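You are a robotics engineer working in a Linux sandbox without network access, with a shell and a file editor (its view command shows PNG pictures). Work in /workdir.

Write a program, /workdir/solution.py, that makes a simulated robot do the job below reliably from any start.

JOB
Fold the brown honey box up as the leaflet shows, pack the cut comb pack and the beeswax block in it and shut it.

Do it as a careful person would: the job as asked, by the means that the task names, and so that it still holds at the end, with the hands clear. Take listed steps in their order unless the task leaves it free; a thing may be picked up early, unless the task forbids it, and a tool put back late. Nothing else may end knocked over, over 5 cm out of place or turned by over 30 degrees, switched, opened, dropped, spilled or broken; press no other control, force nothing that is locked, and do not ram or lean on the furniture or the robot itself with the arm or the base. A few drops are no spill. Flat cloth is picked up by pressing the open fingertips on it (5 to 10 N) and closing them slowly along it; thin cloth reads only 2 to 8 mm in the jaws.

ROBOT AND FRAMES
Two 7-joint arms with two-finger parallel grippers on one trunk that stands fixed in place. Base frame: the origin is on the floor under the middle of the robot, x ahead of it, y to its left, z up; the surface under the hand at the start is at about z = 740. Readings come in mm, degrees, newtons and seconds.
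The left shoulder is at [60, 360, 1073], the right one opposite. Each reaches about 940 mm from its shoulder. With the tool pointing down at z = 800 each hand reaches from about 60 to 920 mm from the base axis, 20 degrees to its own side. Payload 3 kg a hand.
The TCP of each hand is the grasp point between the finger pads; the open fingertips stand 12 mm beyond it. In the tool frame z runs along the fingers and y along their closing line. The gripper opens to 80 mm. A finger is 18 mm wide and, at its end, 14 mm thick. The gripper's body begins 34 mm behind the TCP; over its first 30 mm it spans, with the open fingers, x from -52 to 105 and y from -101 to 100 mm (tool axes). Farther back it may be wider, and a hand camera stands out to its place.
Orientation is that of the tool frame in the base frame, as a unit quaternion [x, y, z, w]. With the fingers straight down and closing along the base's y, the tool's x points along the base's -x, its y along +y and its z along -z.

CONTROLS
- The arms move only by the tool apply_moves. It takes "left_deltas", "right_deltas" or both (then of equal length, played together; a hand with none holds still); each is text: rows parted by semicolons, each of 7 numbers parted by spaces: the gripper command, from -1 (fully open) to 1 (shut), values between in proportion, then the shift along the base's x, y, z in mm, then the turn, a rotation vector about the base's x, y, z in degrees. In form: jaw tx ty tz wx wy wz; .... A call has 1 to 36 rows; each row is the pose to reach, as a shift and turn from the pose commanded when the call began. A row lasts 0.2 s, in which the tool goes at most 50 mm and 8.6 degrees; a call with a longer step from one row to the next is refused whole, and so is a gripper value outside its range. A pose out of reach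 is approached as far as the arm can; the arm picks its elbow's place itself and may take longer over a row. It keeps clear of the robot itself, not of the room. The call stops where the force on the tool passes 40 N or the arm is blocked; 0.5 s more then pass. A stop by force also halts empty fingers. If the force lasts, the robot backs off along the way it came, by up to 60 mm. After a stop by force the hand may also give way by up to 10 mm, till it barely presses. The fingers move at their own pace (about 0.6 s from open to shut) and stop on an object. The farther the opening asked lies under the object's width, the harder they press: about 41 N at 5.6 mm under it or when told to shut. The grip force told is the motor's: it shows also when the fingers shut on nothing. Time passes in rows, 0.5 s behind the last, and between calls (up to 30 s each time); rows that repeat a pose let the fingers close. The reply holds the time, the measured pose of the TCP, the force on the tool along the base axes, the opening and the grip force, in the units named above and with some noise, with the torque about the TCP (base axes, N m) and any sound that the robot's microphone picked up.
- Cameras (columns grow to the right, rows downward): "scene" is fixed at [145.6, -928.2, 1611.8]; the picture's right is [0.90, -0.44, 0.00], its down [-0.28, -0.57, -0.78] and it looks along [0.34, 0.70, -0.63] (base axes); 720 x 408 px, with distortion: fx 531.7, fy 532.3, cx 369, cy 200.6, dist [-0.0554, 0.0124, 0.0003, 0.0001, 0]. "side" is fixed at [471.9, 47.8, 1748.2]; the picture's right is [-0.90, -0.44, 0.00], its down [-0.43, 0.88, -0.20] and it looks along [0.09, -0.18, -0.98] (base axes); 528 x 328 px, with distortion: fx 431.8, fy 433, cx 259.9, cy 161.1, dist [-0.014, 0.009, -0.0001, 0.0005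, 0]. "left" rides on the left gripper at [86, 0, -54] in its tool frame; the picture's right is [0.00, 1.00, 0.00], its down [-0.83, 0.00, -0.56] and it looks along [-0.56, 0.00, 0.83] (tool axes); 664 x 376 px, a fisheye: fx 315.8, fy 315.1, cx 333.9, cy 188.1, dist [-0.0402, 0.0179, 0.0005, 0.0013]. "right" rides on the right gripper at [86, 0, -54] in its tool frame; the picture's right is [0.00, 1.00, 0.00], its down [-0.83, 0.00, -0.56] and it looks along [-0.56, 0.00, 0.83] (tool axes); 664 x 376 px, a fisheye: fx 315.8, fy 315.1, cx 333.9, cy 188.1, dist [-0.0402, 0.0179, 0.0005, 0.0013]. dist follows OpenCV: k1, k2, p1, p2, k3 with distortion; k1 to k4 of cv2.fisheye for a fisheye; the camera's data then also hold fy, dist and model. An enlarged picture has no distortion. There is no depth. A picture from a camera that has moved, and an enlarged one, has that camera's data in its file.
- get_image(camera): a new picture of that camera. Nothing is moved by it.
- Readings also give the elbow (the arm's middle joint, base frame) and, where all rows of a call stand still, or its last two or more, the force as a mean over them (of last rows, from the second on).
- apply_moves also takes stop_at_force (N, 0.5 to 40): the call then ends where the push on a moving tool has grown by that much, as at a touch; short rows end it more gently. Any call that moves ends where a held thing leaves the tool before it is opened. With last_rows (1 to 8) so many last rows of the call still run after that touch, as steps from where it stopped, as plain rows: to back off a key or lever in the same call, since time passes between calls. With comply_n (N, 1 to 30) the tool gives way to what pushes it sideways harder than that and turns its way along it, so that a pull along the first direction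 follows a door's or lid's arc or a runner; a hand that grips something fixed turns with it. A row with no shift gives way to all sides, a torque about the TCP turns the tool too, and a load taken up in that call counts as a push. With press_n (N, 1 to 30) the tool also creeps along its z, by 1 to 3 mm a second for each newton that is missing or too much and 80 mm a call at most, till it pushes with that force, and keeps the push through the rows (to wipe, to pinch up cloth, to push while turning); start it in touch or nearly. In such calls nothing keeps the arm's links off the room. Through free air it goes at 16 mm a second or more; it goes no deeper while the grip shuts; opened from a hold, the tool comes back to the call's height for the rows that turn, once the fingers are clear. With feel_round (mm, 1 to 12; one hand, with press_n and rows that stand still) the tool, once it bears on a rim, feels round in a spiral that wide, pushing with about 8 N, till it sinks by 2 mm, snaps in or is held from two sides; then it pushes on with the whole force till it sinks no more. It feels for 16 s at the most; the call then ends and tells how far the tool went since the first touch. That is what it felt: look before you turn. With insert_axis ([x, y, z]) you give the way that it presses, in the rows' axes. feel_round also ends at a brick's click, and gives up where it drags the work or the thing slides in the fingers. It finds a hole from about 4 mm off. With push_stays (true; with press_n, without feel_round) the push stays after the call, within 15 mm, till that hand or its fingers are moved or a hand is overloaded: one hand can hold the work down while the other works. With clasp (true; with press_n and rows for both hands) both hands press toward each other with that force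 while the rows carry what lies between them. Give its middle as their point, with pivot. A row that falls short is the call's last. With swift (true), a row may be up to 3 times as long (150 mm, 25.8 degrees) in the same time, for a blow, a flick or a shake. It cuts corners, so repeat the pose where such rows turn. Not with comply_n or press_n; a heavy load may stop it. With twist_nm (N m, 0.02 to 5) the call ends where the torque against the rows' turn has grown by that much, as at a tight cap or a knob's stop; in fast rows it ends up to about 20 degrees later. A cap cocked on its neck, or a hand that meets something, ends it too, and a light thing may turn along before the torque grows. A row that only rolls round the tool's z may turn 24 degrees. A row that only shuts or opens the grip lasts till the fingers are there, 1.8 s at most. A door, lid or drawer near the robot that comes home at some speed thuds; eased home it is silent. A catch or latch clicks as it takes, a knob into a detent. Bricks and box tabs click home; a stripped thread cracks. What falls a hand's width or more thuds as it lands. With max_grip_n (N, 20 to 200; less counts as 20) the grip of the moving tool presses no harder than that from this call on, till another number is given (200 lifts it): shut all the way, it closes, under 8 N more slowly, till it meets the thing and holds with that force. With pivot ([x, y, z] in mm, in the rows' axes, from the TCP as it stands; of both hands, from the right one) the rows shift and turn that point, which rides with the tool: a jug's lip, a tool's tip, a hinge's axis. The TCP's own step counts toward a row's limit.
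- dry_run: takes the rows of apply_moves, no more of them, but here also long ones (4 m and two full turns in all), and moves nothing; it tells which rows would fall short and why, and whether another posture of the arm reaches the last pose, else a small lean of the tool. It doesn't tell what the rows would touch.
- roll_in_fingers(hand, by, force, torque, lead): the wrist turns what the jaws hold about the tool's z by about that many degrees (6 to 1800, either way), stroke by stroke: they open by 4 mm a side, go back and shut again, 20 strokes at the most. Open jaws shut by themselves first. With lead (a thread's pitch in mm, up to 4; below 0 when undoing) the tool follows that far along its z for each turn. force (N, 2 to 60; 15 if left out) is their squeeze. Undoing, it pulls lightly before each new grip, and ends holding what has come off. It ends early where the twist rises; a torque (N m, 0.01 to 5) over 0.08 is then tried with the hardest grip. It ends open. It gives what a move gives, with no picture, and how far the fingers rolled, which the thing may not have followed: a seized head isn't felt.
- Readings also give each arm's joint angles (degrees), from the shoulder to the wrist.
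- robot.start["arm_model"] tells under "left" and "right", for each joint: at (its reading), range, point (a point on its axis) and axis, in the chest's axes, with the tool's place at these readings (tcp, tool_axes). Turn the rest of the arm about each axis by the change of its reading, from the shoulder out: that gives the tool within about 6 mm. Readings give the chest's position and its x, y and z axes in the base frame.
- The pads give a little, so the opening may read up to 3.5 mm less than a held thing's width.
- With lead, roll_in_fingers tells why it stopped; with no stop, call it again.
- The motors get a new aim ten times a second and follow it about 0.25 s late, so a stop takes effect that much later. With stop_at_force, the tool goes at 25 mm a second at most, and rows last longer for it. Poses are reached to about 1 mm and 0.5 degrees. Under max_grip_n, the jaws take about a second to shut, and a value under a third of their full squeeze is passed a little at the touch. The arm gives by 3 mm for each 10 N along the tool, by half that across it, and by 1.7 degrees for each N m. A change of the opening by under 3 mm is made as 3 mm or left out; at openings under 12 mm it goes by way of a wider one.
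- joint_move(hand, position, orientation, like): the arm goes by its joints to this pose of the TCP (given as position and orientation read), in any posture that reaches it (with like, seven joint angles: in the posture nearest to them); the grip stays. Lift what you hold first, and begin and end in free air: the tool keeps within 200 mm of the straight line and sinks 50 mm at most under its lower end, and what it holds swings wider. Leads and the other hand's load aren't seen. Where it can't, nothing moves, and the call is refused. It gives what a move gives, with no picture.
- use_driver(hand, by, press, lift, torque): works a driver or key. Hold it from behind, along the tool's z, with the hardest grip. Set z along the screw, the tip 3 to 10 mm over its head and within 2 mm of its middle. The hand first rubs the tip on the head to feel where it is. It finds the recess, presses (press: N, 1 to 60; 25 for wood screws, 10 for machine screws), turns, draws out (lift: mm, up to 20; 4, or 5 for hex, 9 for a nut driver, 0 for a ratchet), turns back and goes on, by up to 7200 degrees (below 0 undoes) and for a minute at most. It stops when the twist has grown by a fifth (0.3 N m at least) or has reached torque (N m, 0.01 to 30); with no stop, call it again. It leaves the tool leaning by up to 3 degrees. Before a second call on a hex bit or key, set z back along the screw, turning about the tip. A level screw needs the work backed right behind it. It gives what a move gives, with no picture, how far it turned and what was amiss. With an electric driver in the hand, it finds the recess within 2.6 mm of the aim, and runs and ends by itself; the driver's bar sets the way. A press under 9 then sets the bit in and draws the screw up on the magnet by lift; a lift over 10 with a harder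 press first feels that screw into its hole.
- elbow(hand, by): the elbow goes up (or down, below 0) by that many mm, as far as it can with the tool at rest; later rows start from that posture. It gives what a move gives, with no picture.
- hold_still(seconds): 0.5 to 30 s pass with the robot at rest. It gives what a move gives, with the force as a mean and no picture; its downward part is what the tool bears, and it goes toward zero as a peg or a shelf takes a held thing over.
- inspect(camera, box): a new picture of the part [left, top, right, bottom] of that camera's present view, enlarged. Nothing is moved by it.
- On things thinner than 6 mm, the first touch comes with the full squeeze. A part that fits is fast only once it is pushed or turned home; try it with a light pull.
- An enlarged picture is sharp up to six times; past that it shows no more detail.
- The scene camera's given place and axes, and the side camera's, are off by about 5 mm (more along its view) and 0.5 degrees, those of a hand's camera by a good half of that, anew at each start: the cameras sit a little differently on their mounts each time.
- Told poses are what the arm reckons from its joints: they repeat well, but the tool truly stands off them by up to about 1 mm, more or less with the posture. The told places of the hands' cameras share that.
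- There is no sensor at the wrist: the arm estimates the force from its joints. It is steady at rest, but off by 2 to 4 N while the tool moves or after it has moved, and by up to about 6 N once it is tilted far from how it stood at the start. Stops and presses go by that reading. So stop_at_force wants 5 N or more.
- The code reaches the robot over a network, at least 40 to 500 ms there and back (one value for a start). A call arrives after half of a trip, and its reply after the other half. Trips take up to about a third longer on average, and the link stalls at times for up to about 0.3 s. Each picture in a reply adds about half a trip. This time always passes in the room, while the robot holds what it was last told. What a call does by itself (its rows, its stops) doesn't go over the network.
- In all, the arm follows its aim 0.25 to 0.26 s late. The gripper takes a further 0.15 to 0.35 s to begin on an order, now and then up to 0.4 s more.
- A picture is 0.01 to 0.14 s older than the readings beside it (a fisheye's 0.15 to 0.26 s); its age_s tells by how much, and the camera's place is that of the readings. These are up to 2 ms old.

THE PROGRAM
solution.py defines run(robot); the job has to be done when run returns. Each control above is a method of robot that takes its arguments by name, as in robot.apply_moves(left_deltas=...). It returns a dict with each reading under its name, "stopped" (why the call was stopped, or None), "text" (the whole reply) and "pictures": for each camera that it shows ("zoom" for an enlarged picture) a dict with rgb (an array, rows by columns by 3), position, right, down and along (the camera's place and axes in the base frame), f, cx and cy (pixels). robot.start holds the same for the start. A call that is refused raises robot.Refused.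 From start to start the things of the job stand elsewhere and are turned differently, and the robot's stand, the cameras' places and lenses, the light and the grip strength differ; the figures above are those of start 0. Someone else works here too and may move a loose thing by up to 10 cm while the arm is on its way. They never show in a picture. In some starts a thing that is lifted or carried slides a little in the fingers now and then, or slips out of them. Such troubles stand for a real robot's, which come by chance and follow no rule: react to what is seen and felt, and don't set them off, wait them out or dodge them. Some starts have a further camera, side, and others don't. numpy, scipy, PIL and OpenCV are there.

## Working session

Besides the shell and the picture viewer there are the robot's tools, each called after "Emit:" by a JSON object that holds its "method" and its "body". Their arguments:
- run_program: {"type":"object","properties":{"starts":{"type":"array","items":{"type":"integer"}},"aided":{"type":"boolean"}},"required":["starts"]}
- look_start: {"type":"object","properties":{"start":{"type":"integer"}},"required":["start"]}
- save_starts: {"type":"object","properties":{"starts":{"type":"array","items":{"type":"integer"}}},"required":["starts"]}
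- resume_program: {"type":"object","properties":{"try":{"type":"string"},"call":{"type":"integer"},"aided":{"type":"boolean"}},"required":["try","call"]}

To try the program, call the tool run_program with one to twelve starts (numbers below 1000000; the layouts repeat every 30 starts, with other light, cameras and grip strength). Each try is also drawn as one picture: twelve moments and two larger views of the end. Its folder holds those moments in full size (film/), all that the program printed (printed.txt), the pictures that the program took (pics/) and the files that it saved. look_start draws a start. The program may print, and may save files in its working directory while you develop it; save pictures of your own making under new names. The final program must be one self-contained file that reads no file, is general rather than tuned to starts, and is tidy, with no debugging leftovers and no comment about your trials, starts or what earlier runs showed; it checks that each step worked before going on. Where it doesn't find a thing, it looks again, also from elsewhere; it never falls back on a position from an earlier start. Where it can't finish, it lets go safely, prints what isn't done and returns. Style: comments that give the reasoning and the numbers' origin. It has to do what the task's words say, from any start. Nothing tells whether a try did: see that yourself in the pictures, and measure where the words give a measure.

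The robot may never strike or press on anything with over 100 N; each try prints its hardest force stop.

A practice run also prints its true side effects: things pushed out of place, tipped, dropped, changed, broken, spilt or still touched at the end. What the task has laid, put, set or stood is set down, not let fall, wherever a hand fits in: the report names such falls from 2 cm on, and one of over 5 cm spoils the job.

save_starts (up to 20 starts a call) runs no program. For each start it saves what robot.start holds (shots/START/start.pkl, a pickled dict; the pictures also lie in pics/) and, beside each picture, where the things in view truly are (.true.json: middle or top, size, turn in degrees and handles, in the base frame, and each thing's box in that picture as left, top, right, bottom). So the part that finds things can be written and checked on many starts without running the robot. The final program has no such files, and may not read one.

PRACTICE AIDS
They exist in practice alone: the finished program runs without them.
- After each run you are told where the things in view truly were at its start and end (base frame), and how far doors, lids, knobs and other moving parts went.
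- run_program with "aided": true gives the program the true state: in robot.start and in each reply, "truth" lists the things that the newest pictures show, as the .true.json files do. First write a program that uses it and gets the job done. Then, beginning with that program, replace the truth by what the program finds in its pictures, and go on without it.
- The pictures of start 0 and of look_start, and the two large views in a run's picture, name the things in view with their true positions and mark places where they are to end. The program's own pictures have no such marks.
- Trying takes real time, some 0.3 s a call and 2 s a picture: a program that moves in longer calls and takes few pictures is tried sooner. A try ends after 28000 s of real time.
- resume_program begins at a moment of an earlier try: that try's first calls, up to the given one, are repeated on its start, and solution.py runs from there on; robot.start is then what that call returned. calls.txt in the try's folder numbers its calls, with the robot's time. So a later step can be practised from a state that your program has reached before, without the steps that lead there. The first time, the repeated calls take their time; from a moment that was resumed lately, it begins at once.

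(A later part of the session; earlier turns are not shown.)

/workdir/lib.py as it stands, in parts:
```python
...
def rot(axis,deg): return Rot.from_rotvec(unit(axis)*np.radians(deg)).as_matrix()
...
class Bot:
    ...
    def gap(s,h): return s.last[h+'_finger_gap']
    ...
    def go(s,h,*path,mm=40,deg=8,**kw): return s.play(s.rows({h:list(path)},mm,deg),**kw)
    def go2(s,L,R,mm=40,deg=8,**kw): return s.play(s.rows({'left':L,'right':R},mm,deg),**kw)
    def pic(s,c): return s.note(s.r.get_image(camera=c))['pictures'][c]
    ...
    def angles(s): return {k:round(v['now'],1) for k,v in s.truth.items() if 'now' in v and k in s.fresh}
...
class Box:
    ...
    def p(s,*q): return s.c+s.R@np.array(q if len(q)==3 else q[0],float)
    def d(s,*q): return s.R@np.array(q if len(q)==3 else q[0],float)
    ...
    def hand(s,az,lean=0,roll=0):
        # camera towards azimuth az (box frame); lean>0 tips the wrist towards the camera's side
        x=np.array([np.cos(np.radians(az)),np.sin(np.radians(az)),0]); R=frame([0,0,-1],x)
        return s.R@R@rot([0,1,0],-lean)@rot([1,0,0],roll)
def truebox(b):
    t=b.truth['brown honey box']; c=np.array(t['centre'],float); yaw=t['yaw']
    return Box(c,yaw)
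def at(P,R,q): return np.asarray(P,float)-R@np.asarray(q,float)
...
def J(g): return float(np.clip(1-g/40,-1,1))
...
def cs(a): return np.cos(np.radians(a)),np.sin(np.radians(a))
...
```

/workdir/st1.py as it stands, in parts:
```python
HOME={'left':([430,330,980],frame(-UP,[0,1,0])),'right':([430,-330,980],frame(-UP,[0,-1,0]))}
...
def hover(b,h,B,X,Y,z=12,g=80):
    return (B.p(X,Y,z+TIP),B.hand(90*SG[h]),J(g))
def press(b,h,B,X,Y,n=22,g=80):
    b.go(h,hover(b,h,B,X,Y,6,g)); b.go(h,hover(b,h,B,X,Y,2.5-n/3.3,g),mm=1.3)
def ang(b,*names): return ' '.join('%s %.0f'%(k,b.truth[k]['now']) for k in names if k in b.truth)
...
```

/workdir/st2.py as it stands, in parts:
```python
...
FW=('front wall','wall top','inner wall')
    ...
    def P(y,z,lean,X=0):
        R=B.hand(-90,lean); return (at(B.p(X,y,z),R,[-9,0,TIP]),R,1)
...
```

```bash
cd /workdir && ls && cat lib.py && cat st1.py
```

```text
exp
lib.py
mk.sh
pics
runs
shots
solution.py
st1.py
st2.py
start0
tools
view
import numpy as np, cv2, pickle
from scipy.spatial.transform import Rotation as Rot, Slerp
np.set_printoptions(precision=1, suppress=True, linewidth=160)
HANDS=('left','right')
def unit(v):
    v=np.asarray(v,float); return v/np.linalg.norm(v)
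def rot(axis,deg): return Rot.from_rotvec(unit(axis)*np.radians(deg)).as_matrix()
def frame(z,x):
    z=unit(z); x=np.asarray(x,float); x=unit(x-z*(x@z)); return np.column_stack([x,np.cross(z,x),z])
DOWN=frame([0,0,-1],[-1,0,0])
class Bot:
    def __init__(s,robot):
        s.r=robot; s.last=robot.start; s.cmd={}; s.jaw={}; s.truth={}; s.n=0
        for h in HANDS:
            s.cmd[h]=s.pose(h); g=s.last[h+'_finger_gap']; s.jaw[h]=1.0 if g<1 else 1-g/40
        s.note(robot.start)
    def note(s,r):
        if 'left_position' in r or 'right_position' in r: s.last={**s.last,**r}
        t=r.get('truth')
        if t:
            t=t['things'] if isinstance(t,dict) else t
            s.fresh=set()
            for x in t:
                k=x['name'].replace('brown honey box ',''); s.truth[k]=x; s.fresh.add(k)
        return r
    def pose(s,h): return np.array(s.last[h+'_position'],float),Rot.from_quat(s.last[h+'_orientation']).as_matrix()
    def force(s,h): return np.array(s.last[h+'_force'],float)
    def gap(s,h): return s.last[h+'_finger_gap']
    def text(s,h,rows):
        p0,R0=s.cmd[h]
        return '; '.join('%.3f '%j+' '.join('%.2f'%v for v in np.r_[p-p0,np.degrees(Rot.from_matrix(R@R0.T).as_rotvec())]) for p,R,j in rows)
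    def play(s,rows,**kw):
        n=len(next(iter(rows.values())))
        for i in range(0,n,36):
            part={h:rows[h][i:i+36] for h in rows}
            r=s.note(s.r.apply_moves(**{h+'_deltas':s.text(h,part[h]) for h in part},**kw)); s.n+=1
            for h in part:
                s.cmd[h]=part[h][-1][:2]; s.jaw[h]=part[h][-1][2]
                if r['stopped'] or 'press_n' in kw or 'comply_n' in kw: s.cmd[h]=s.pose(h)
            s.log(part,r)
            if r['stopped']:
                'asked' in r['stopped'] or print('  STOP',r['stopped'][11:30]); break
        return r
    def log(s,part,r):
        import traceback
        st=[f for f in traceback.extract_stack() if f.filename.endswith('solution.py') and f.name not in('log','play','go','go2','<lambda>')][-1]
        t=s.truth.get('brown honey box'); out='%6.1f %s:%d '%(r['time_s'],st.name,st.lineno)
        if t:
            B=Box(t['centre'],t['yaw']); out+='box %.0f %.0f %.0f y%.0f t%.0f '%(*t['centre'],t['yaw'],t['tilt'])
            for h in part:
                p,R=s.pose(h); g=s.gap(h); a=B.loc(p+R@[0,-g/2,12.3]); c=B.loc(p+R@[0,g/2,12.3]); F=B.R.T@s.force(h)
                out+='%s(%.1f %.1f %.1f)(%.1f %.1f %.1f) g%.1f f%.1f F(%.0f %.0f %.0f) e%.0f '%(h[0].upper(),*a,*c,g,s.last[h+'_finger_force'],*F,np.linalg.norm(p-part[h][-1][0]))
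            ch={k:round(v['now']) for k,v in s.truth.items() if 'now' in v}; old=getattr(s,'old',{}); s.old=ch
            out+=' '.join('%s=%d'%(''.join(w[0] for w in k.split()),v) for k,v in ch.items() if old.get(k,0)!=v)
        if r['stopped']: out+=' STOP '+r['stopped'][:80]
        for l in r['text'].split('\n'):
            if 'sound' in l or 'click' in l: out+=' '+l[:80]
        open('log.txt','a').write(out+'\n')
    def rows(s,paths,mm=40,deg=8):
        # paths: hand -> list of (p,R[,jaw]); all lists equally long
        cur={h:(*s.cmd[h],s.jaw[h]) for h in paths}; out={h:[] for h in paths}
        for k in range(len(next(iter(paths.values())))):
            nx={}
            for h in paths:
                w=paths[h][k]; 
                if w is None: w=cur[h]
                nx[h]=(np.asarray(w[0],float),w[1],w[2] if len(w)>2 else cur[h][2])
            n=max(1,*[int(np.ceil(max(np.linalg.norm(nx[h][0]-cur[h][0])/mm,np.degrees(Rot.from_matrix(nx[h][1]@cur[h][1].T).magnitude())/deg)-1e-6)) for h in paths])
            for h in paths:
                w=Rot.from_matrix(nx[h][1]@cur[h][1].T).as_rotvec()
                for i in range(1,n+1):
                    t=i/n; out[h].append((cur[h][0]*(1-t)+nx[h][0]*t,Rot.from_rotvec(w*t).as_matrix()@cur[h][1],nx[h][2]))
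            cur=nx
        return out
    def go(s,h,*path,mm=40,deg=8,**kw): return s.play(s.rows({h:list(path)},mm,deg),**kw)
    def go2(s,L,R,mm=40,deg=8,**kw): return s.play(s.rows({'left':L,'right':R},mm,deg),**kw)
    def pic(s,c): return s.note(s.r.get_image(camera=c))['pictures'][c]
    def zoom(s,c,box): return s.note(s.r.inspect(camera=c,box=[int(v) for v in box]))['pictures']['zoom']
    def angles(s): return {k:round(v['now'],1) for k,v in s.truth.items() if 'now' in v and k in s.fresh}
def project(pic,P):
    P=np.asarray(P,float); d=P-pic['position']
    x,y,z=d@np.array(pic['right']),d@np.array(pic['down']),d@np.array(pic['along'])
    k=pic.get('dist'); 
    if pic.get('model')=='fisheye':
        r=np.hypot(x,y)+1e-9; t=np.arctan2(r,z); td=t*(1+k[0]*t**2+k[1]*t**4+k[2]*t**6+k[3]*t**8); a,b=x/r*td,y/r*td
    else:
        a,b=x/z,y/z
        if k is not None:
            r2=a*a+b*b; g=1+k[0]*r2+k[1]*r2**2+k[4]*r2**3
            a,b=a*g+2*k[2]*a*b+k[3]*(r2+2*a*a),b*g+k[2]*(r2+2*b*b)+2*k[3]*a*b
    return np.stack([pic['cx']+pic['f']*a,pic['cy']+pic.get('fy',pic['f'])*b],-1)
def zoom_at(b,cam,P,half):
    pic=b.r.start['pictures'][cam] if cam in('scene','side') and cam in b.r.start['pictures'] else b.pic(cam)
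    u,v=project(pic,P); H,W=pic['rgb'].shape[:2]
    w=half*pic['f']/np.linalg.norm(np.asarray(P)-pic['position']); h=w*H/W
    return b.zoom(cam,[max(0,u-w),max(0,v-h),min(W,u+w),min(H,v+h)])
class Box:
    def __init__(s,c,yaw):
        s.c=np.array([c[0],c[1],740.0]); s.yaw=yaw; s.R=rot([0,0,1],yaw)
    def p(s,*q): return s.c+s.R@np.array(q if len(q)==3 else q[0],float)
    def d(s,*q): return s.R@np.array(q if len(q)==3 else q[0],float)
    def loc(s,P): return s.R.T@(np.asarray(P,float)-s.c)
    def hand(s,az,lean=0,roll=0):
        # camera towards azimuth az (box frame); lean>0 tips the wrist towards the camera's side
        x=np.array([np.cos(np.radians(az)),np.sin(np.radians(az)),0]); R=frame([0,0,-1],x)
        return s.R@R@rot([0,1,0],-lean)@rot([1,0,0],roll)
def truebox(b):
    t=b.truth['brown honey box']; c=np.array(t['centre'],float); yaw=t['yaw']
    return Box(c,yaw)
def at(P,R,q): return np.asarray(P,float)-R@np.asarray(q,float)
def rep(b,tag,B=None):
    t=b.truth['brown honey box']
    print(tag,'t',b.last['time_s'],'FL',b.force('left'),'FR',b.force('right'),'box',t['centre'],t['yaw'],t['tilt'],{k:v for k,v in b.angles().items() if abs(v)>0.25})
def J(g): return float(np.clip(1-g/40,-1,1))
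UP=np.array([0,0,1.0]); TIP=12.3
def cs(a): return np.cos(np.radians(a)),np.sin(np.radians(a))
class Curl:
    """H: hinge point on the table, u: outward, cam: camera direction (along the hinge)"""
    def __init__(s,H,u,cam,L): s.H,s.u,s.L=H,u,L; s.R0=frame(-UP,cam); s.ax=np.cross(u,UP)
    def pose(s,phi,g,d,z,gc=None):
        Q=rot(s.ax,phi); P=s.H-d*s.u+z*UP
        return P+Q@((14+g/2)*s.u+TIP*UP),Q@s.R0,J(g if gc is None else gc)
    def solve(s,th,c,d,phimax=90):
        from scipy.optimize import brentq
        phi=min(phimax,brentq(lambda f:s.L*cs(th-f)[1]-d*cs(f)[1]-c,-20,60))
        g=s.L*cs(th-phi)[0]+d*cs(phi)[0]-14+1.5*cs(th-phi)[1]
        return phi,g
HOME={'left':([430,330,980],frame(-UP,[0,1,0])),'right':([430,-330,980],frame(-UP,[0,-1,0]))}
SG={'left':1,'right':-1}
def yawed(az): c,s_=cs(az); return frame(-UP,[c,s_,0])
def wrap(a,m=360): return (a+m/2)%m-m/2
def tb(b):
    t=b.truth['brown honey box']; return t
def carry(b,h,name,to):
    for k in range(3):
        t=b.truth[name]; c=np.array(t['centre'],float); out=90*SG[h]
        az=out+wrap(t['yaw']-out+SG[h]*-30,180)+SG[h]*30; R=yawed(az); z=740+t['size'][2]-11+TIP
        p=np.r_[c[:2],z]; b.go(h,(np.r_[c[:2],900],R,-1),(p+50*UP,R)); b.pic('side')
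        if np.linalg.norm(b.truth[name]['centre']-c)>3: print('moved'); continue
        b.go(h,(p,R),mm=10); b.go(h,(p,R,1),max_grip_n=20); print(name,'gap',b.gap(h))
        if b.gap(h)>30: break
        b.go(h,(p+100*UP,R,-1))
    R2=yawed(out); q=np.r_[to,z]
    b.go(h,(p+90*UP,R),(q+90*UP,R2),(q+6*UP,R2)); b.go(h,(q,R2),mm=1.5); b.go(h,(q,R2,-1),max_grip_n=200); b.go(h,(q+150*UP,R2),HOME[h])
def hover(b,h,B,X,Y,z=12,g=80):
    return (B.p(X,Y,z+TIP),B.hand(90*SG[h]),J(g))
def press(b,h,B,X,Y,n=22,g=80):
    b.go(h,hover(b,h,B,X,Y,6,g)); b.go(h,hover(b,h,B,X,Y,2.5-n/3.3,g),mm=1.3)
def ang(b,*names): return ' '.join('%s %.0f'%(k,b.truth[k]['now']) for k in names if k in b.truth)
def boxat(b,B): t=tb(b); return '[box %s yaw %.0f tilt %.0f]'%(B.loc(t['centre']),t['yaw'],t['tilt'])
def roll_of(b,h,C): return np.degrees(np.arcsin(abs((b.pose(h)[1][:,1])@C.u)*0+(b.pose(h)[1][:,1]@UP)*np.sign(b.pose(h)[1][:,1]@C.u)))
def bite(b,h,C,d,th0,Z=-8):
    """returns jaw ask, true d and roll"""
    g=C.L*cs(th0)[0]+1.5*cs(th0)[1]+d-14; G0=min(80,g+8); D=d+(G0-g)/2
    f0=-np.degrees(1.45/G0) if th0<1 else -0.5
    b.go(h,C.pose(f0,G0,D,b.cmd[h][0][2]-740-TIP),C.pose(f0,G0,D,7)); b.go(h,C.pose(f0,G0,D,0.3),mm=1.2)
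    b.go(h,C.pose(f0,G0,D,0.3,g-3)); b.go(h,C.pose(f0,G0,D,Z,g-3),mm=2)
    for k in range(4):
        ask=g-7-3.5*k; b.go(h,C.pose(f0,G0,D,Z,ask)); f1=b.last[h+'_finger_force']
        if f1>7: break
    else: raise Exception('no edge')
    g1=b.gap(h); d1=d+g1-g; mid=C.H+(G0/2+14-D)*C.u; C.H=mid-(g1/2+14-d1)*C.u
    print('bite f %.0f dg %.1f k%d'%(f1,g1-g,k),end=' ')
    return ask,d1,f0,g1
def sink(f,Z=-8): return Z-1.5*min(1,max(f,0)/6)
def stroke1(b,h,C,d,name,top=17):
    ask,d1,f0,g1=bite(b,h,C,d,0)
    b.go(h,*[C.pose(f,g1,d1,sink(f),ask) for f in np.linspace(f0,top,13)[1:]])
    f2=b.last[h+'_finger_force']; a=ang(b,name)
    b.go(h,*[C.pose(f,g1,d1,sink(f),ask) for f in np.linspace(top,5,5)[1:]],C.pose(5,g1,d1,-2,ask),C.pose(5,g1,d1,7,ask))
    print('s1 f %.0f'%f2,a,'->',ang(b,name),'Herr %.1f'%((b.truth[name]['pivot']-C.H)@C.u))
    return f2>1.5
def stroke2(b,h,C,d,th0,th1,name,phi=31):
    ask,d1,f0,g1=bite(b,h,C,d,th0)
    c=C.L*cs(th0)[1]-1; ths=np.linspace(th0,th1,int((th1-th0)/3)+2); S=[C.solve(th,c,d1,phi) for th in ths]
    b.go(h,*[C.pose(f,g,d1,sink(f)+np.interp(t,[30,60],[0,2.5]),min(ask,g-5.5)) for (f,g),t in zip(S,ths)])
    f2=b.last[h+'_finger_force']; a=ang(b,name); g2=b.gap(h); e='%.1f'%((b.truth[name]['pivot']-C.H)@C.u)
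    b.note(b.r.hold_still(seconds=3))
    p,R=b.cmd[h]; b.go(h,(p+10*UP,R),(p+20*UP,R),mm=3)
    print('s2 f %.1f g %.1f'%(f2,g2-S[-1][1]),a,'->',ang(b,name), 'Herr',e,'%.1f'%((b.truth[name]['pivot']-C.H)@C.u))
    return f2
def clamp(b,h,C,name):
    P=lambda z,j=-1:(C.H+2*C.u+(z+TIP)*UP,C.R0,j)
    b.go(h,(b.cmd[h][0]+5*UP+10*C.u,b.cmd[h][1],-1),P(30),P(9),deg=6); b.go(h,P(3.8),mm=1.5)
    b.go(h,P(3.8,1),P(3.8,1),max_grip_n=20); print('clamp %.1f'%b.gap(h),ang(b,name),b.force(h))
    assert b.gap(h)<6
def curl_up(b,h,C,d,name,d0=28):
    b.go(h,C.pose(0,70,d0,60))
    for k in range(3):
        if stroke1(b,h,C,d0,name): break
    stroke2(b,h,C,d,8,68,name); clamp(b,h,C,name)
def overbend(b,h,C,name,B,over=142,wait=5,r=35,g=80):
    def P(th,dz=0):
        c_,s_=cs(th); tip=C.H+(r*c_+1.5*s_)*C.u+(1.5+r*s_-1.5*c_+dz)*UP
        return (tip-g/2*C.u+TIP*UP,C.R0,J(g))
    Q=lambda x,z:(C.H+(x-g/2)*C.u+(z+TIP)*UP,C.R0,J(g))
    p,R=b.cmd[h]; b.go(h,(p,R,-1),max_grip_n=200); b.go(h,Q(40,12),Q(28,20),Q(15,29),Q(2,r),mm=5)
    b.go(h,*[P(th) for th in np.linspace(92,over,16)],deg=4); a=ang(b,name); F=b.force(h); b.note(b.r.hold_still(seconds=wait))
    b.go(h,*[P(th) for th in np.linspace(over,92,6)],Q(20,r),Q(20,70),mm=8); print('over',a,F,'->',ang(b,name),boxat(b,B))
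def sideC(B,sx,cam=-1,Y=0): return Curl(B.p(sx*76.5,Y,0),B.d(sx,0,0),B.d(0,cam,0),43)
def sname(sx): return ('right' if sx>0 else 'left')+' side'
def shift(b,B,G,sx,cam=-1,Y=0):
    h='right'; turn=wrap(G.yaw-B.yaw); p=b.cmd[h][0]; B=Box(p-B.d(sx*76.5,Y,0),B.yaw)
    path=[]
    for t in np.linspace(0,1,int(abs(turn)/5+np.linalg.norm(G.c-B.c)/25)+2)[1:]:
        M=Box(B.c*(1-t)+G.c*t,B.yaw+t*turn); path.append((M.p(sx*76.5,Y,4.5+TIP),M.hand(90*cam)))
    b.go(h,*path); print('moved',b.force(h),boxat(b,G))
def ear(b,h,B,sx,sy,over=145,wait=4,fine=False):
    name=('right' if sx>0 else 'left')+(' back ear' if sy>0 else ' front ear')
    R=B.hand(90*SG[h]); z=16; L=56 if sy<0 else 49
    def P(x,y,zz=z): return (B.p(sx*x,sy*y,zz+TIP),R,1)
    def A(th):
        c,s_=cs(th); hx=np.interp(th,[0,90,150],[82,80,83]); r=np.interp(th,[0,60,90,90.1,120],[L-14,L-12,L-12,L-28,L-16])
        return P(hx-r*s_+1.5*c+(20 if th<=90 else -20),58.3+r*c+1.5*s_+9.5)
    y0=58.3+L-14+9.5
    b.go(h,P(116,y0,62),P(116,y0),mm=25)
    path=[A(t) for t in (0,15,30,45,60,75,90,90.1,105,120,(120+over)/2,over)]
    if fine:
        for w in path: b.go(h,w,mm=5)
    else: b.go(h,*path,mm=5)
    a=ang(b,name,name.split()[0]+' side')
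    b.note(b.r.hold_still(seconds=wait))
    p=b.cmd[h][0]; q=p+B.d(-sx*22,sy*6,0)
    b.go(h,(q,R),(q+46*UP,R),mm=10); print('ear',a,'->',ang(b,name,name.split()[0]+' side'),boxat(b,B))
G=Box([460,-45],0)
def setup(b):
    b.go2([(*HOME['left'],-1)],[(*HOME['right'],-1)]); b.pic('side')
    carry(b,'left','cut comb pack',[420,450]); carry(b,'right','beeswax block',[420,-450])
    b.pic('side'); B=truebox(b); C=sideC(B,1); curl_up(b,'right',C,44,'right side'); b.go('right',(b.cmd['right'][0]+60*UP,C.R0,-1))
    shift(b,truebox(b),G,1)
```

```bash
cd /workdir && cat st2.py && cat exp/e14.py && cat exp/e11.py && cat mk.sh && ls runs runs/025_start5 runs/025_start5/pics | head -80
```

```text
def stroke(b,h,C,d,th1,names,phi=31,hold=3):
    b.go(h,C.pose(0,70,d,70))
    ask,d1,f0,g1=bite(b,h,C,d,0); k=g1-ask
    ths=np.linspace(0,th1,int(th1/2.5)+2)[1:]; S=[C.solve(th,0,d1,phi) for th in ths]
    b.go(h,*[C.pose(f+f0*max(0,1-f/5),g,d1,sink(f)+np.interp(t,[30,60],[0,2.5]),ask if g-5.5>ask-2 and t<25 else min(ask,g-5.5)) for (f,g),t in zip(S,ths)])
    f2=b.last[h+'_finger_force']; a=ang(b,*names); g2=b.gap(h)
    b.note(b.r.hold_still(seconds=hold))
    p,R=b.cmd[h]; b.go(h,(p+10*UP,R),(p+20*UP,R),mm=3); b.go(h,(p+30*UP+12*C.u,R,-1),(p+70*UP+15*C.u,C.R0))
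    print('st f %.1f g %.1f'%(f2,g2-S[-1][1]),a,'->',ang(b,*names))
    return f2>1.5
FW=('front wall','wall top','inner wall')
def prelift(b):
    B=truebox(b); C=Curl(B.p(0,-108,0),B.d(0,-1,0),B.d(-1,0,0),45)
    stroke(b,'right',C,38,58,FW); print(boxat(b,B))
def ears(b):
    B=truebox(b)
    press(b,'left',B,0,130,28)
    for sx in (1,-1): ear(b,'right',B,sx,-1)
    b.go('left',hover(b,'left',B,0,130,20),hover(b,'left',B,0,222,20)); press(b,'left',B,0,222,28)
    for sx in (1,-1): ear(b,'right',B,sx,1)
    b.go('left',hover(b,'left',B,0,222,70))
def pass1(b,fine=True):
    B=truebox(b)
    def P(y,z,lean,X=0):
        R=B.hand(-90,lean); return (at(B.p(X,y,z),R,[-9,0,TIP]),R,1)
    b.go('right',P(-60,90,0),P(-170,70,10),P(-170,12,14),mm=25)
    R=B.hand(90,12); H=lambda z:(at(B.p(0,42,z),R,[0,0,TIP]),R,J(50))
    b.go('left',H(80),H(12),mm=25); b.go('left',H(-4),mm=1.3)
    path=[P(-155,10,14),P(-143,16,14),P(-130,30,16),P(-112,48,20),P(-90,58,22),P(-62,63,22),P(-42,62,22),P(-28,55,20),P(-20,46,18)]
    if fine:
        for w in path: b.go('right',w,mm=5)
    else: b.go('right',*path,mm=5)
    b.note(b.r.hold_still(seconds=6)); print('p1',ang(b,*FW))
    b.go('right',P(-35,70,20),P(-80,90,20),P(-120,100,10),mm=8); print('->',ang(b,*FW),boxat(b,B))
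    b.go('left',H(80))
def run(robot):
    b=Bot(robot); b.pic('side'); prelift(b); ears(b); b.go('right',(truebox(b).p(0,-100,140),yawed(-90))); b.pic('right'); pass1(b)
    B=truebox(b); b.go2([HOME['left']],[(B.p(-60,-140,170),B.hand(-150,20))]); b.pic('right'); zoom_at(b,'scene',B.p(0,-20,20),150)
def run(robot):
    b=Bot(robot); b.pic('side')
    for sx in (1,-1):
        B=truebox(b); C=sideC(B,sx); curl_up(b,'right',C,44,sname(sx))
        shift(b,B,G,sx)
        B=truebox(b); assert abs(B.yaw)<15
        b.go('left',hover(b,'left',B,0,130,40));  press(b,'left',B,0,130,28)
        overbend(b,'right',sideC(B,sx,Y=0),sname(sx),B)
        b.go('left',hover(b,'left',B,0,130,40)); b.pic('side')
#!/bin/bash
cat lib.py "$@" > solution.py
runs:
003_start6
004_start5
005_start5
006_start5
007_start5
008_start5
009_start5
010_start5
011_start5
012_start5
013_start5
014_start5
015_start5
016_start5
017_start5
018_start5
019_start5
020_start5
021_start5
022_start5
023_start5
024_start5
025_start5

runs/025_start5:
calls.txt
film
film.png
log.txt
pics
printed.txt
solution.py

runs/025_start5/pics:
105_side.json
105_side.png
106_side.json
106_side.png
148_right.json
148_right.png
167_right.json
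167_right.png
168_scene.json
168_scene.png
169_zoom.json
169_zoom.png
```

```bash
cd /workdir && tail -25 runs/025_start5/log.txt && tail -30 runs/025_start5/calls.txt | cut -c1-120 && cat runs/025_start5/printed.txt | tail -20
```

```text
 237.3 press:148 box 463 -43 742 y0 t0 L(-39.6 222.2 6.1)(40.4 222.2 6.1) g80.0 f0.0 F(0 -1 1) e0 
 239.9 press:148 box 463 -43 742 y0 t0 L(-39.6 222.2 2.9)(40.4 222.2 2.9) g80.0 f0.0 F(-7 4 26) e9 
 242.6 ear:216 box 463 -43 742 y0 t0 R(115.7 102.3 15.8)(115.7 102.3 15.8) g0.0 f17.1 F(0 0 -0) e1 
 248.8 ear:220 box 462 -43 741 y0 t0 R(43.6 41.0 16.0)(43.6 41.0 16.0) g0.0 f17.3 F(-2 2 -1) e1 rbe=143 lfe=82 rs=77
 255.7 ear:224 box 462 -43 742 y0 t0 R(21.6 47.2 61.8)(21.6 47.2 61.8) g0.0 f17.7 F(0 -0 -3) e0 rbe=82 rs=72
 258.1 ear:216 box 462 -43 742 y0 t0 R(-115.3 101.8 15.8)(-115.3 101.8 15.8) g0.0 f17.3 F(-0 -1 -2) e1 
 264.3 ear:220 box 463 -44 742 y0 t0 R(-43.0 42.2 16.6)(-43.0 42.2 16.6) g0.0 f16.5 F(1 2 -2) e1 ls=78 lbe=142 rfe=81
 271.2 ear:224 box 463 -44 742 y0 t0 R(-20.7 47.5 62.0)(-20.7 47.5 62.0) g0.0 f17.7 F(-0 1 -5) e1 ls=74 lbe=81
 272.2 ears:251 box 463 -44 742 y0 t0 L(-39.6 223.2 69.6)(40.4 223.0 69.8) g80.0 f0.1 F(-0 -0 0) e1 
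 273.9 run:267 box 463 -44 742 y0 t0 R(0.4 -100.5 128.0)(0.4 -100.5 128.0) g0.0 f17.2 F(1 -0 -2) e1 
 276.7 pass1:256 box 463 -44 742 y0 t0 R(-0.0 -179.4 9.3)(-0.0 -179.4 9.3) g0.0 f17.1 F(-0 1 -2) e1 
 279.6 pass1:258 box 463 -44 742 y0 t0 L(-24.2 42.1 11.8)(25.8 42.3 11.9) g50.0 f0.2 F(-0 -1 1) e1 
 282.8 pass1:258 box 463 -44 741 y0 t0 L(-21.2 42.0 5.7)(28.8 42.3 6.5) g50.0 f0.1 F(-0 2 23) e11 ls=76 lbe=82 rs=70
 284.2 pass1:261 box 463 -44 741 y0 t0 R(0.2 -164.0 7.9)(0.2 -164.0 7.9) g0.0 f17.7 F(-2 -1 -1) e0 
 285.5 pass1:261 box 463 -44 741 y0 t0 R(0.0 -153.5 14.3)(0.0 -153.5 14.3) g0.0 f17.0 F(-0 -3 -2) e2 wt=2 iw=31
 286.9 pass1:261 box 463 -44 741 y0 t0 R(0.0 -140.1 27.8)(0.0 -140.1 27.8) g0.0 f18.2 F(-0 -3 -2) e1 fw=3 wt=8 iw=46
 288.5 pass1:261 box 463 -44 744 y0 t2 R(0.0 -121.2 44.6)(0.0 -121.2 44.6) g0.0 f17.0 F(0 -3 -4) e1 bw=2 rbe=84 lbe=83 fw=19 wt=10 iw=48
 290.2 pass1:261 box 463 -44 742 y0 t1 R(0.2 -98.9 55.1)(0.2 -98.9 55.1) g0.0 f17.2 F(-2 -4 -1) e1 bw=1 lbe=84 fw=50 wt=8 iw=41
 292.0 pass1:261 box 463 -44 741 y0 t0 R(0.1 -70.7 59.5)(0.1 -70.7 59.5) g0.0 f17.0 F(-1 -3 -1) e0 lbe=83 lfe=87 fw=81 wt=6 iw=36 rfe=86
 293.6 pass1:261 box 463 -44 742 y0 t1 R(-0.1 -52.3 59.4)(-0.1 -52.3 59.4) g0.0 f16.8 F(-3 -4 -1) e2 lfe=116 fw=96 wt=8 iw=38 rfe=106
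 295.1 pass1:261 box 463 -44 741 y0 t0 R(1.0 -39.9 54.3)(1.0 -39.9 54.3) g0.0 f16.7 F(-1 -9 4) e4 lfe=154 fw=102 wt=15 rs=71 iw=44 rfe=137
 296.3 pass1:261 box 463 -43 741 y0 t0 R(1.4 -35.1 50.7)(1.4 -35.1 50.7) g0.0 f17.3 F(-6 -14 18) e9 ls=74 lfe=156 fw=103 wt=47 rs=72 iw=24 rfe=146
 307.0 pass1:264 box 464 -43 741 y0 t0 R(-1.2 -130.8 98.9)(-1.2 -130.8 98.9) g0.0 f17.8 F(-1 3 -3) e1 ls=76 rbe=85 lbe=84 lfe=93 fw=59 wt=26 rs=71 iw=28 rfe=88
 308.2 pass1:265 box 463 -43 742 y0 t0 L(-24.8 41.5 79.0)(25.2 41.7 79.1) g50.0 f0.0 F(0 -0 -0) e1 ls=74 bw=0 rbe=82 lbe=82 rs=72
 310.8 run:268 box 463 -43 742 y0 t0 L(-57.0 372.5 227.4)(-7.0 372.5 227.6) g50.0 f0.2 F(-0 -1 0) e1 R(-56.2 -138.5 157.7)(-56.2 -138.5 157.7) g0.0 f17.5 F(0 -2 -3) e1 
105 242.6 s apply_moves
106 248.8 s apply_moves
107 253.5 s hold_still
108 255.7 s apply_moves
109 258.1 s apply_moves
110 264.3 s apply_moves
111 269.0 s hold_still
112 271.2 s apply_moves
113 272.2 s apply_moves
114 273.9 s apply_moves
115 274.0 s get_image
116 276.7 s apply_moves
117 279.6 s apply_moves
118 282.8 s apply_moves
119 284.2 s apply_moves
120 285.5 s apply_moves
121 286.9 s apply_moves
122 288.5 s apply_moves
123 290.2 s apply_moves
124 292.0 s apply_moves
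125 293.6 s apply_moves
126 295.1 s apply_moves
127 296.3 s apply_moves
128 302.9 s hold_still
129 307.0 s apply_moves
130 308.2 s apply_moves
131 310.8 s apply_moves
132 311.0 s get_image
133 311.2 s get_image
134 311.4 s inspect
bite f 8 dg -2.6 k0 st f 5.8 g -1.6 front wall -0 wall top 8 inner wall 51 -> front wall 0 wall top 0 inner wall 27
[box [1. 1. 2.] yaw 0 tilt 0]
ear right front ear 142 right side 78 -> right front ear 82 right side 70 [box [0. 0. 2.] yaw 0 tilt 0]
ear left front ear 143 left side 78 -> left front ear 83 left side 71 [box [1. 0. 2.] yaw 0 tilt 0]
ear right back ear 143 right side 77 -> right back ear 82 right side 72 [box [-1.  0.  2.] yaw 0 tilt 0]
ear left back ear 142 left side 78 -> left back ear 81 left side 74 [box [ 0. -1.  2.] yaw 0 tilt 0]
p1 front wall 103 wall top 48 inner wall 24
-> front wall 59 wall top 26 inner wall 28 [box [1. 1. 1.] yaw 0 tilt 0]
```

View /workdir/runs/025_start5/pics/167_right.png

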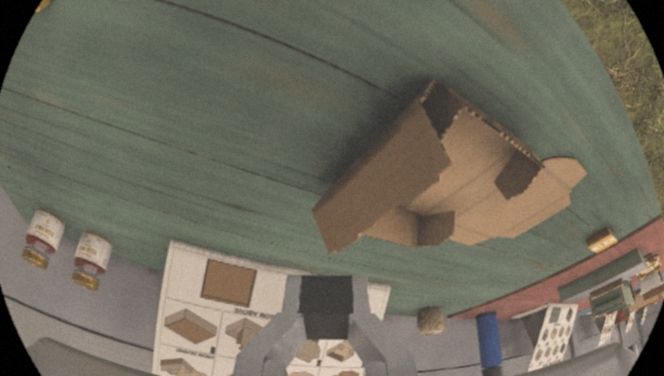

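View /workdir/runs/025_start5/pics/169_zoom.png

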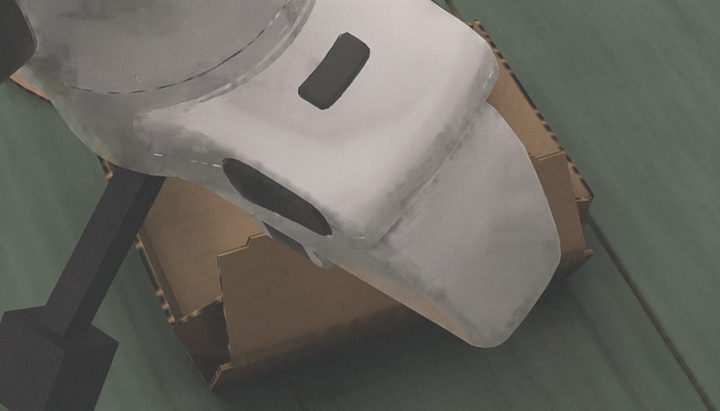

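```bash
cd /workdir && cat >> st2.py <<'EOF'
def pinch_pose(B,by,bz,tau,g,X=0,ask=None,az=180):
    # b = lower edge of the inner finger's pad
    R=rot(B.d(1,0,0),tau)@B.hand(az); c,s_=cs(tau)
    mid=B.p(X,by-g/2*c,bz-g/2*s_)
    return (at(mid,R,[0,0,TIP]),R,J(g if ask is None else ask))
def pass2(b,fine=True):
    B=truebox(b); P=lambda *a,**k:pinch_pose(B,*a,**k)
    b.go2([hover(b,'left',B,0,160,60)],[P(-110,130,0,40)]); press(b,'left',B,0,160,28)
    b.go('right',P(-105,66,30,40))
    path=[P(-70,68,30,40),P(-50,68,30,40),P(-35,66,30,40),P(-27,61,28,40),P(-24,51,22,40),P(-24,42,17,40),P(-25,33,13,40),P(-30,25,8,34),P(-36,19,5,28),P(-45,14,2,19),P(-52,12,0,12)]
    for w in path: b.go('right',w,mm=4)
    b.go('right',P(-53,12,0,10,ask=0),max_grip_n=30); print('pinch',b.gap('right'),ang(b,*FW))
    b.go('right',P(-43,12,0,30),max_grip_n=200); print('->',b.angles())
    b.go('right',P(-43,90,0,30)); b.go('left',hover(b,'left',B,0,160,60))
EOF
cat > exp/e15.py <<'EOF'
def run(robot):
    b=Bot(robot); b.pic('side'); pass2(b)
    B=truebox(b); b.go2([HOME['left']],[(B.p(-60,-40,200),B.hand(-150,20))]); b.pic('right'); print(b.angles())
EOF
./mk.sh st1.py st2.py exp/e15.py
```

```text
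(no output)
```

Emit:
{"method": "resume_program", "body": {"try": "025_start5", "call": 131, "aided": true}}

```text
start 5: the program ran to its end; ended at 345 s after 22 calls; force stops 2, the hardest at 45 N; side effects: none; picture: runs/026_start5/film.png
truly, at the start (base frame, mm): brown honey box middle [481.0, -61.0, 741.0], turned -90.0 degrees; cut comb pack middle [527.0, 220.0, 750.0], turned -14.0 degrees; brown honey box inside top [483.0, -61.0, 743.0], turned -90.0 degrees; beeswax block middle [529.0, -324.0, 748.0], turned 92.0 degrees; brown honey box left lid wing middle [645.0, 28.0, 741.0], turned to 0.0 degrees (shut 90.0, open 0.0); brown honey box left back ear middle [563.0, 38.0, 741.0], turned to 0.0 degrees (shut 90.0, open 0.0); brown honey box left side middle [481.0, 37.0, 741.0], turned to 0.0 degrees (shut 90.0, open 0.0); brown honey box right back ear middle [565.0, -158.0, 741.0], turned to 0.0 degrees (shut 90.0, open 0.0); brown honey box lid middle [643.0, -60.0, 741.0], turned to -0.0 degrees (shut 90.0, open 0.0); brown honey box back wall middle [565.0, -60.0, 741.0], turned to -0.0 degrees (shut 90.0, open 0.0); brown honey box right side middle [482.0, -159.0, 741.0], turned to 0.0 degrees (shut 90.0, open 0.0); brown honey box lid flap middle [716.0, -59.0, 741.0], turned to 0.0 degrees (shut 90.0, open 0.0); brown honey box right lid wing middle [646.0, -148.0, 741.0], turned to 0.0 degrees (shut 90.0, open 0.0); leaflet middle [885.0, -42.0, 873.0], turned -87.0 degrees; brown honey box left front ear middle [395.0, 36.0, 741.0], turned to -0.0 degrees (shut 90.0, open 0.0); brown honey box right front ear middle [397.0, -160.0, 741.0], turned to -0.0 degrees (shut 90.0, open 0.0)
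truly, at the end (base frame, mm): brown honey box middle [462.0, -44.0, 742.0], turned -1.0 degrees; cut comb pack middle [420.0, 449.0, 750.0], turned -90.0 degrees; brown honey box inside top [462.0, -43.0, 743.0], turned -1.0 degrees; beeswax block middle [420.0, -449.0, 748.0], turned 90.0 degrees; brown honey box inner wall middle [462.0, -108.0, 794.0], turned to 66.7 degrees (shut 90.0, open 0.0); brown honey box left front ear middle [408.0, -102.0, 767.0], turned to 88.8 degrees (shut 90.0, open 0.0); brown honey box wall top middle [461.0, -128.0, 782.0], turned to 29.0 degrees (shut 90.0, open 0.0); brown honey box left side middle [382.0, -43.0, 763.0], turned to 80.4 degrees (shut 90.0, open 0.0); brown honey box front wall middle [462.0, -117.0, 760.0], turned to 59.7 degrees (shut 90.0, open 0.0); brown honey box left back ear middle [407.0, 18.0, 767.0], turned to 80.9 degrees (shut 90.0, open 0.0); brown honey box right front ear middle [515.0, -104.0, 767.0], turned to 87.9 degrees (shut 90.0, open 0.0); brown honey box right side middle [543.0, -45.0, 763.0], turned to 80.2 degrees (shut 90.0, open 0.0); brown honey box right back ear middle [519.0, 17.0, 767.0], turned to 81.4 degrees (shut 90.0, open 0.0); brown honey box back wall middle [463.0, 39.0, 742.0], turned to -0.1 degrees (shut 90.0, open 0.0); brown honey box left lid wing middle [377.0, 121.0, 742.0], turned to 0.4 degrees (shut 90.0, open 0.0); brown honey box lid flap middle [465.0, 190.0, 742.0], turned to 1.3 degrees (shut 90.0, open 0.0)
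truly, parts that move: brown honey box left lid wing turns from 90 (shut) to 0 (open) degrees: 0 at the start, 0 to 0.4 on the way, 0.4 at the end; brown honey box left back ear turns from 90 (shut) to 0 (open) degrees: 0 at the start, -1 to 141.5 on the way, 80.9 at the end; brown honey box left side turns from 90 (shut) to 0 (open) degrees: 0 at the start, 0 to 87.4 on the way, 80.4 at the end; brown honey box right back ear turns from 90 (shut) to 0 (open) degrees: 0 at the start, -1 to 142.8 on the way, 81.4 at the end; brown honey box lid turns from 90 (shut) to 0 (open) degrees: -0 at the start, -0.1 to 0.1 on the way, 0.1 at the end; brown honey box back wall turns from 90 (shut) to 0 (open) degrees: -0 at the start, -0.2 to 2.4 on the way, -0.1 at the end; brown honey box right side turns from 90 (shut) to 0 (open) degrees: 0 at the start, 0 to 87.4 on the way, 80.2 at the end; brown honey box lid flap turns from 90 (shut) to 0 (open) degrees: 0 at the start, 0 to 1.3 on the way, 1.3 at the end
  STOP row 2 (right hand):
  STOP row 6 (right hand):
pinch 8.8 front wall 91 wall top 58 inner wall 121
-> {'inner wall': 104.6, 'wall top': 42.2, 'left front ear': 89.3, 'front wall': 87.5, 'right front ear': 89.3, 'left side': 86.9, 'left back ear': 81.1, 'right side': 86.9, 'lid flap': 0.1, 'back wall': 0.0, 'lid': -0.0, 'left lid wing': 0.3, 'right lid wing': 0.7}
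{'inner wall': 66.7, 'wall top': 29.0, 'left front ear': 88.8, 'front wall': 59.7, 'right front ear': 87.9, 'left side': 80.4, 'left back ear': 80.9, 'right side': 80.2, 'right back ear': 81.4, 'lid flap': 1.3, 'back wall': -0.1, 'left lid wing': 0.4}
```

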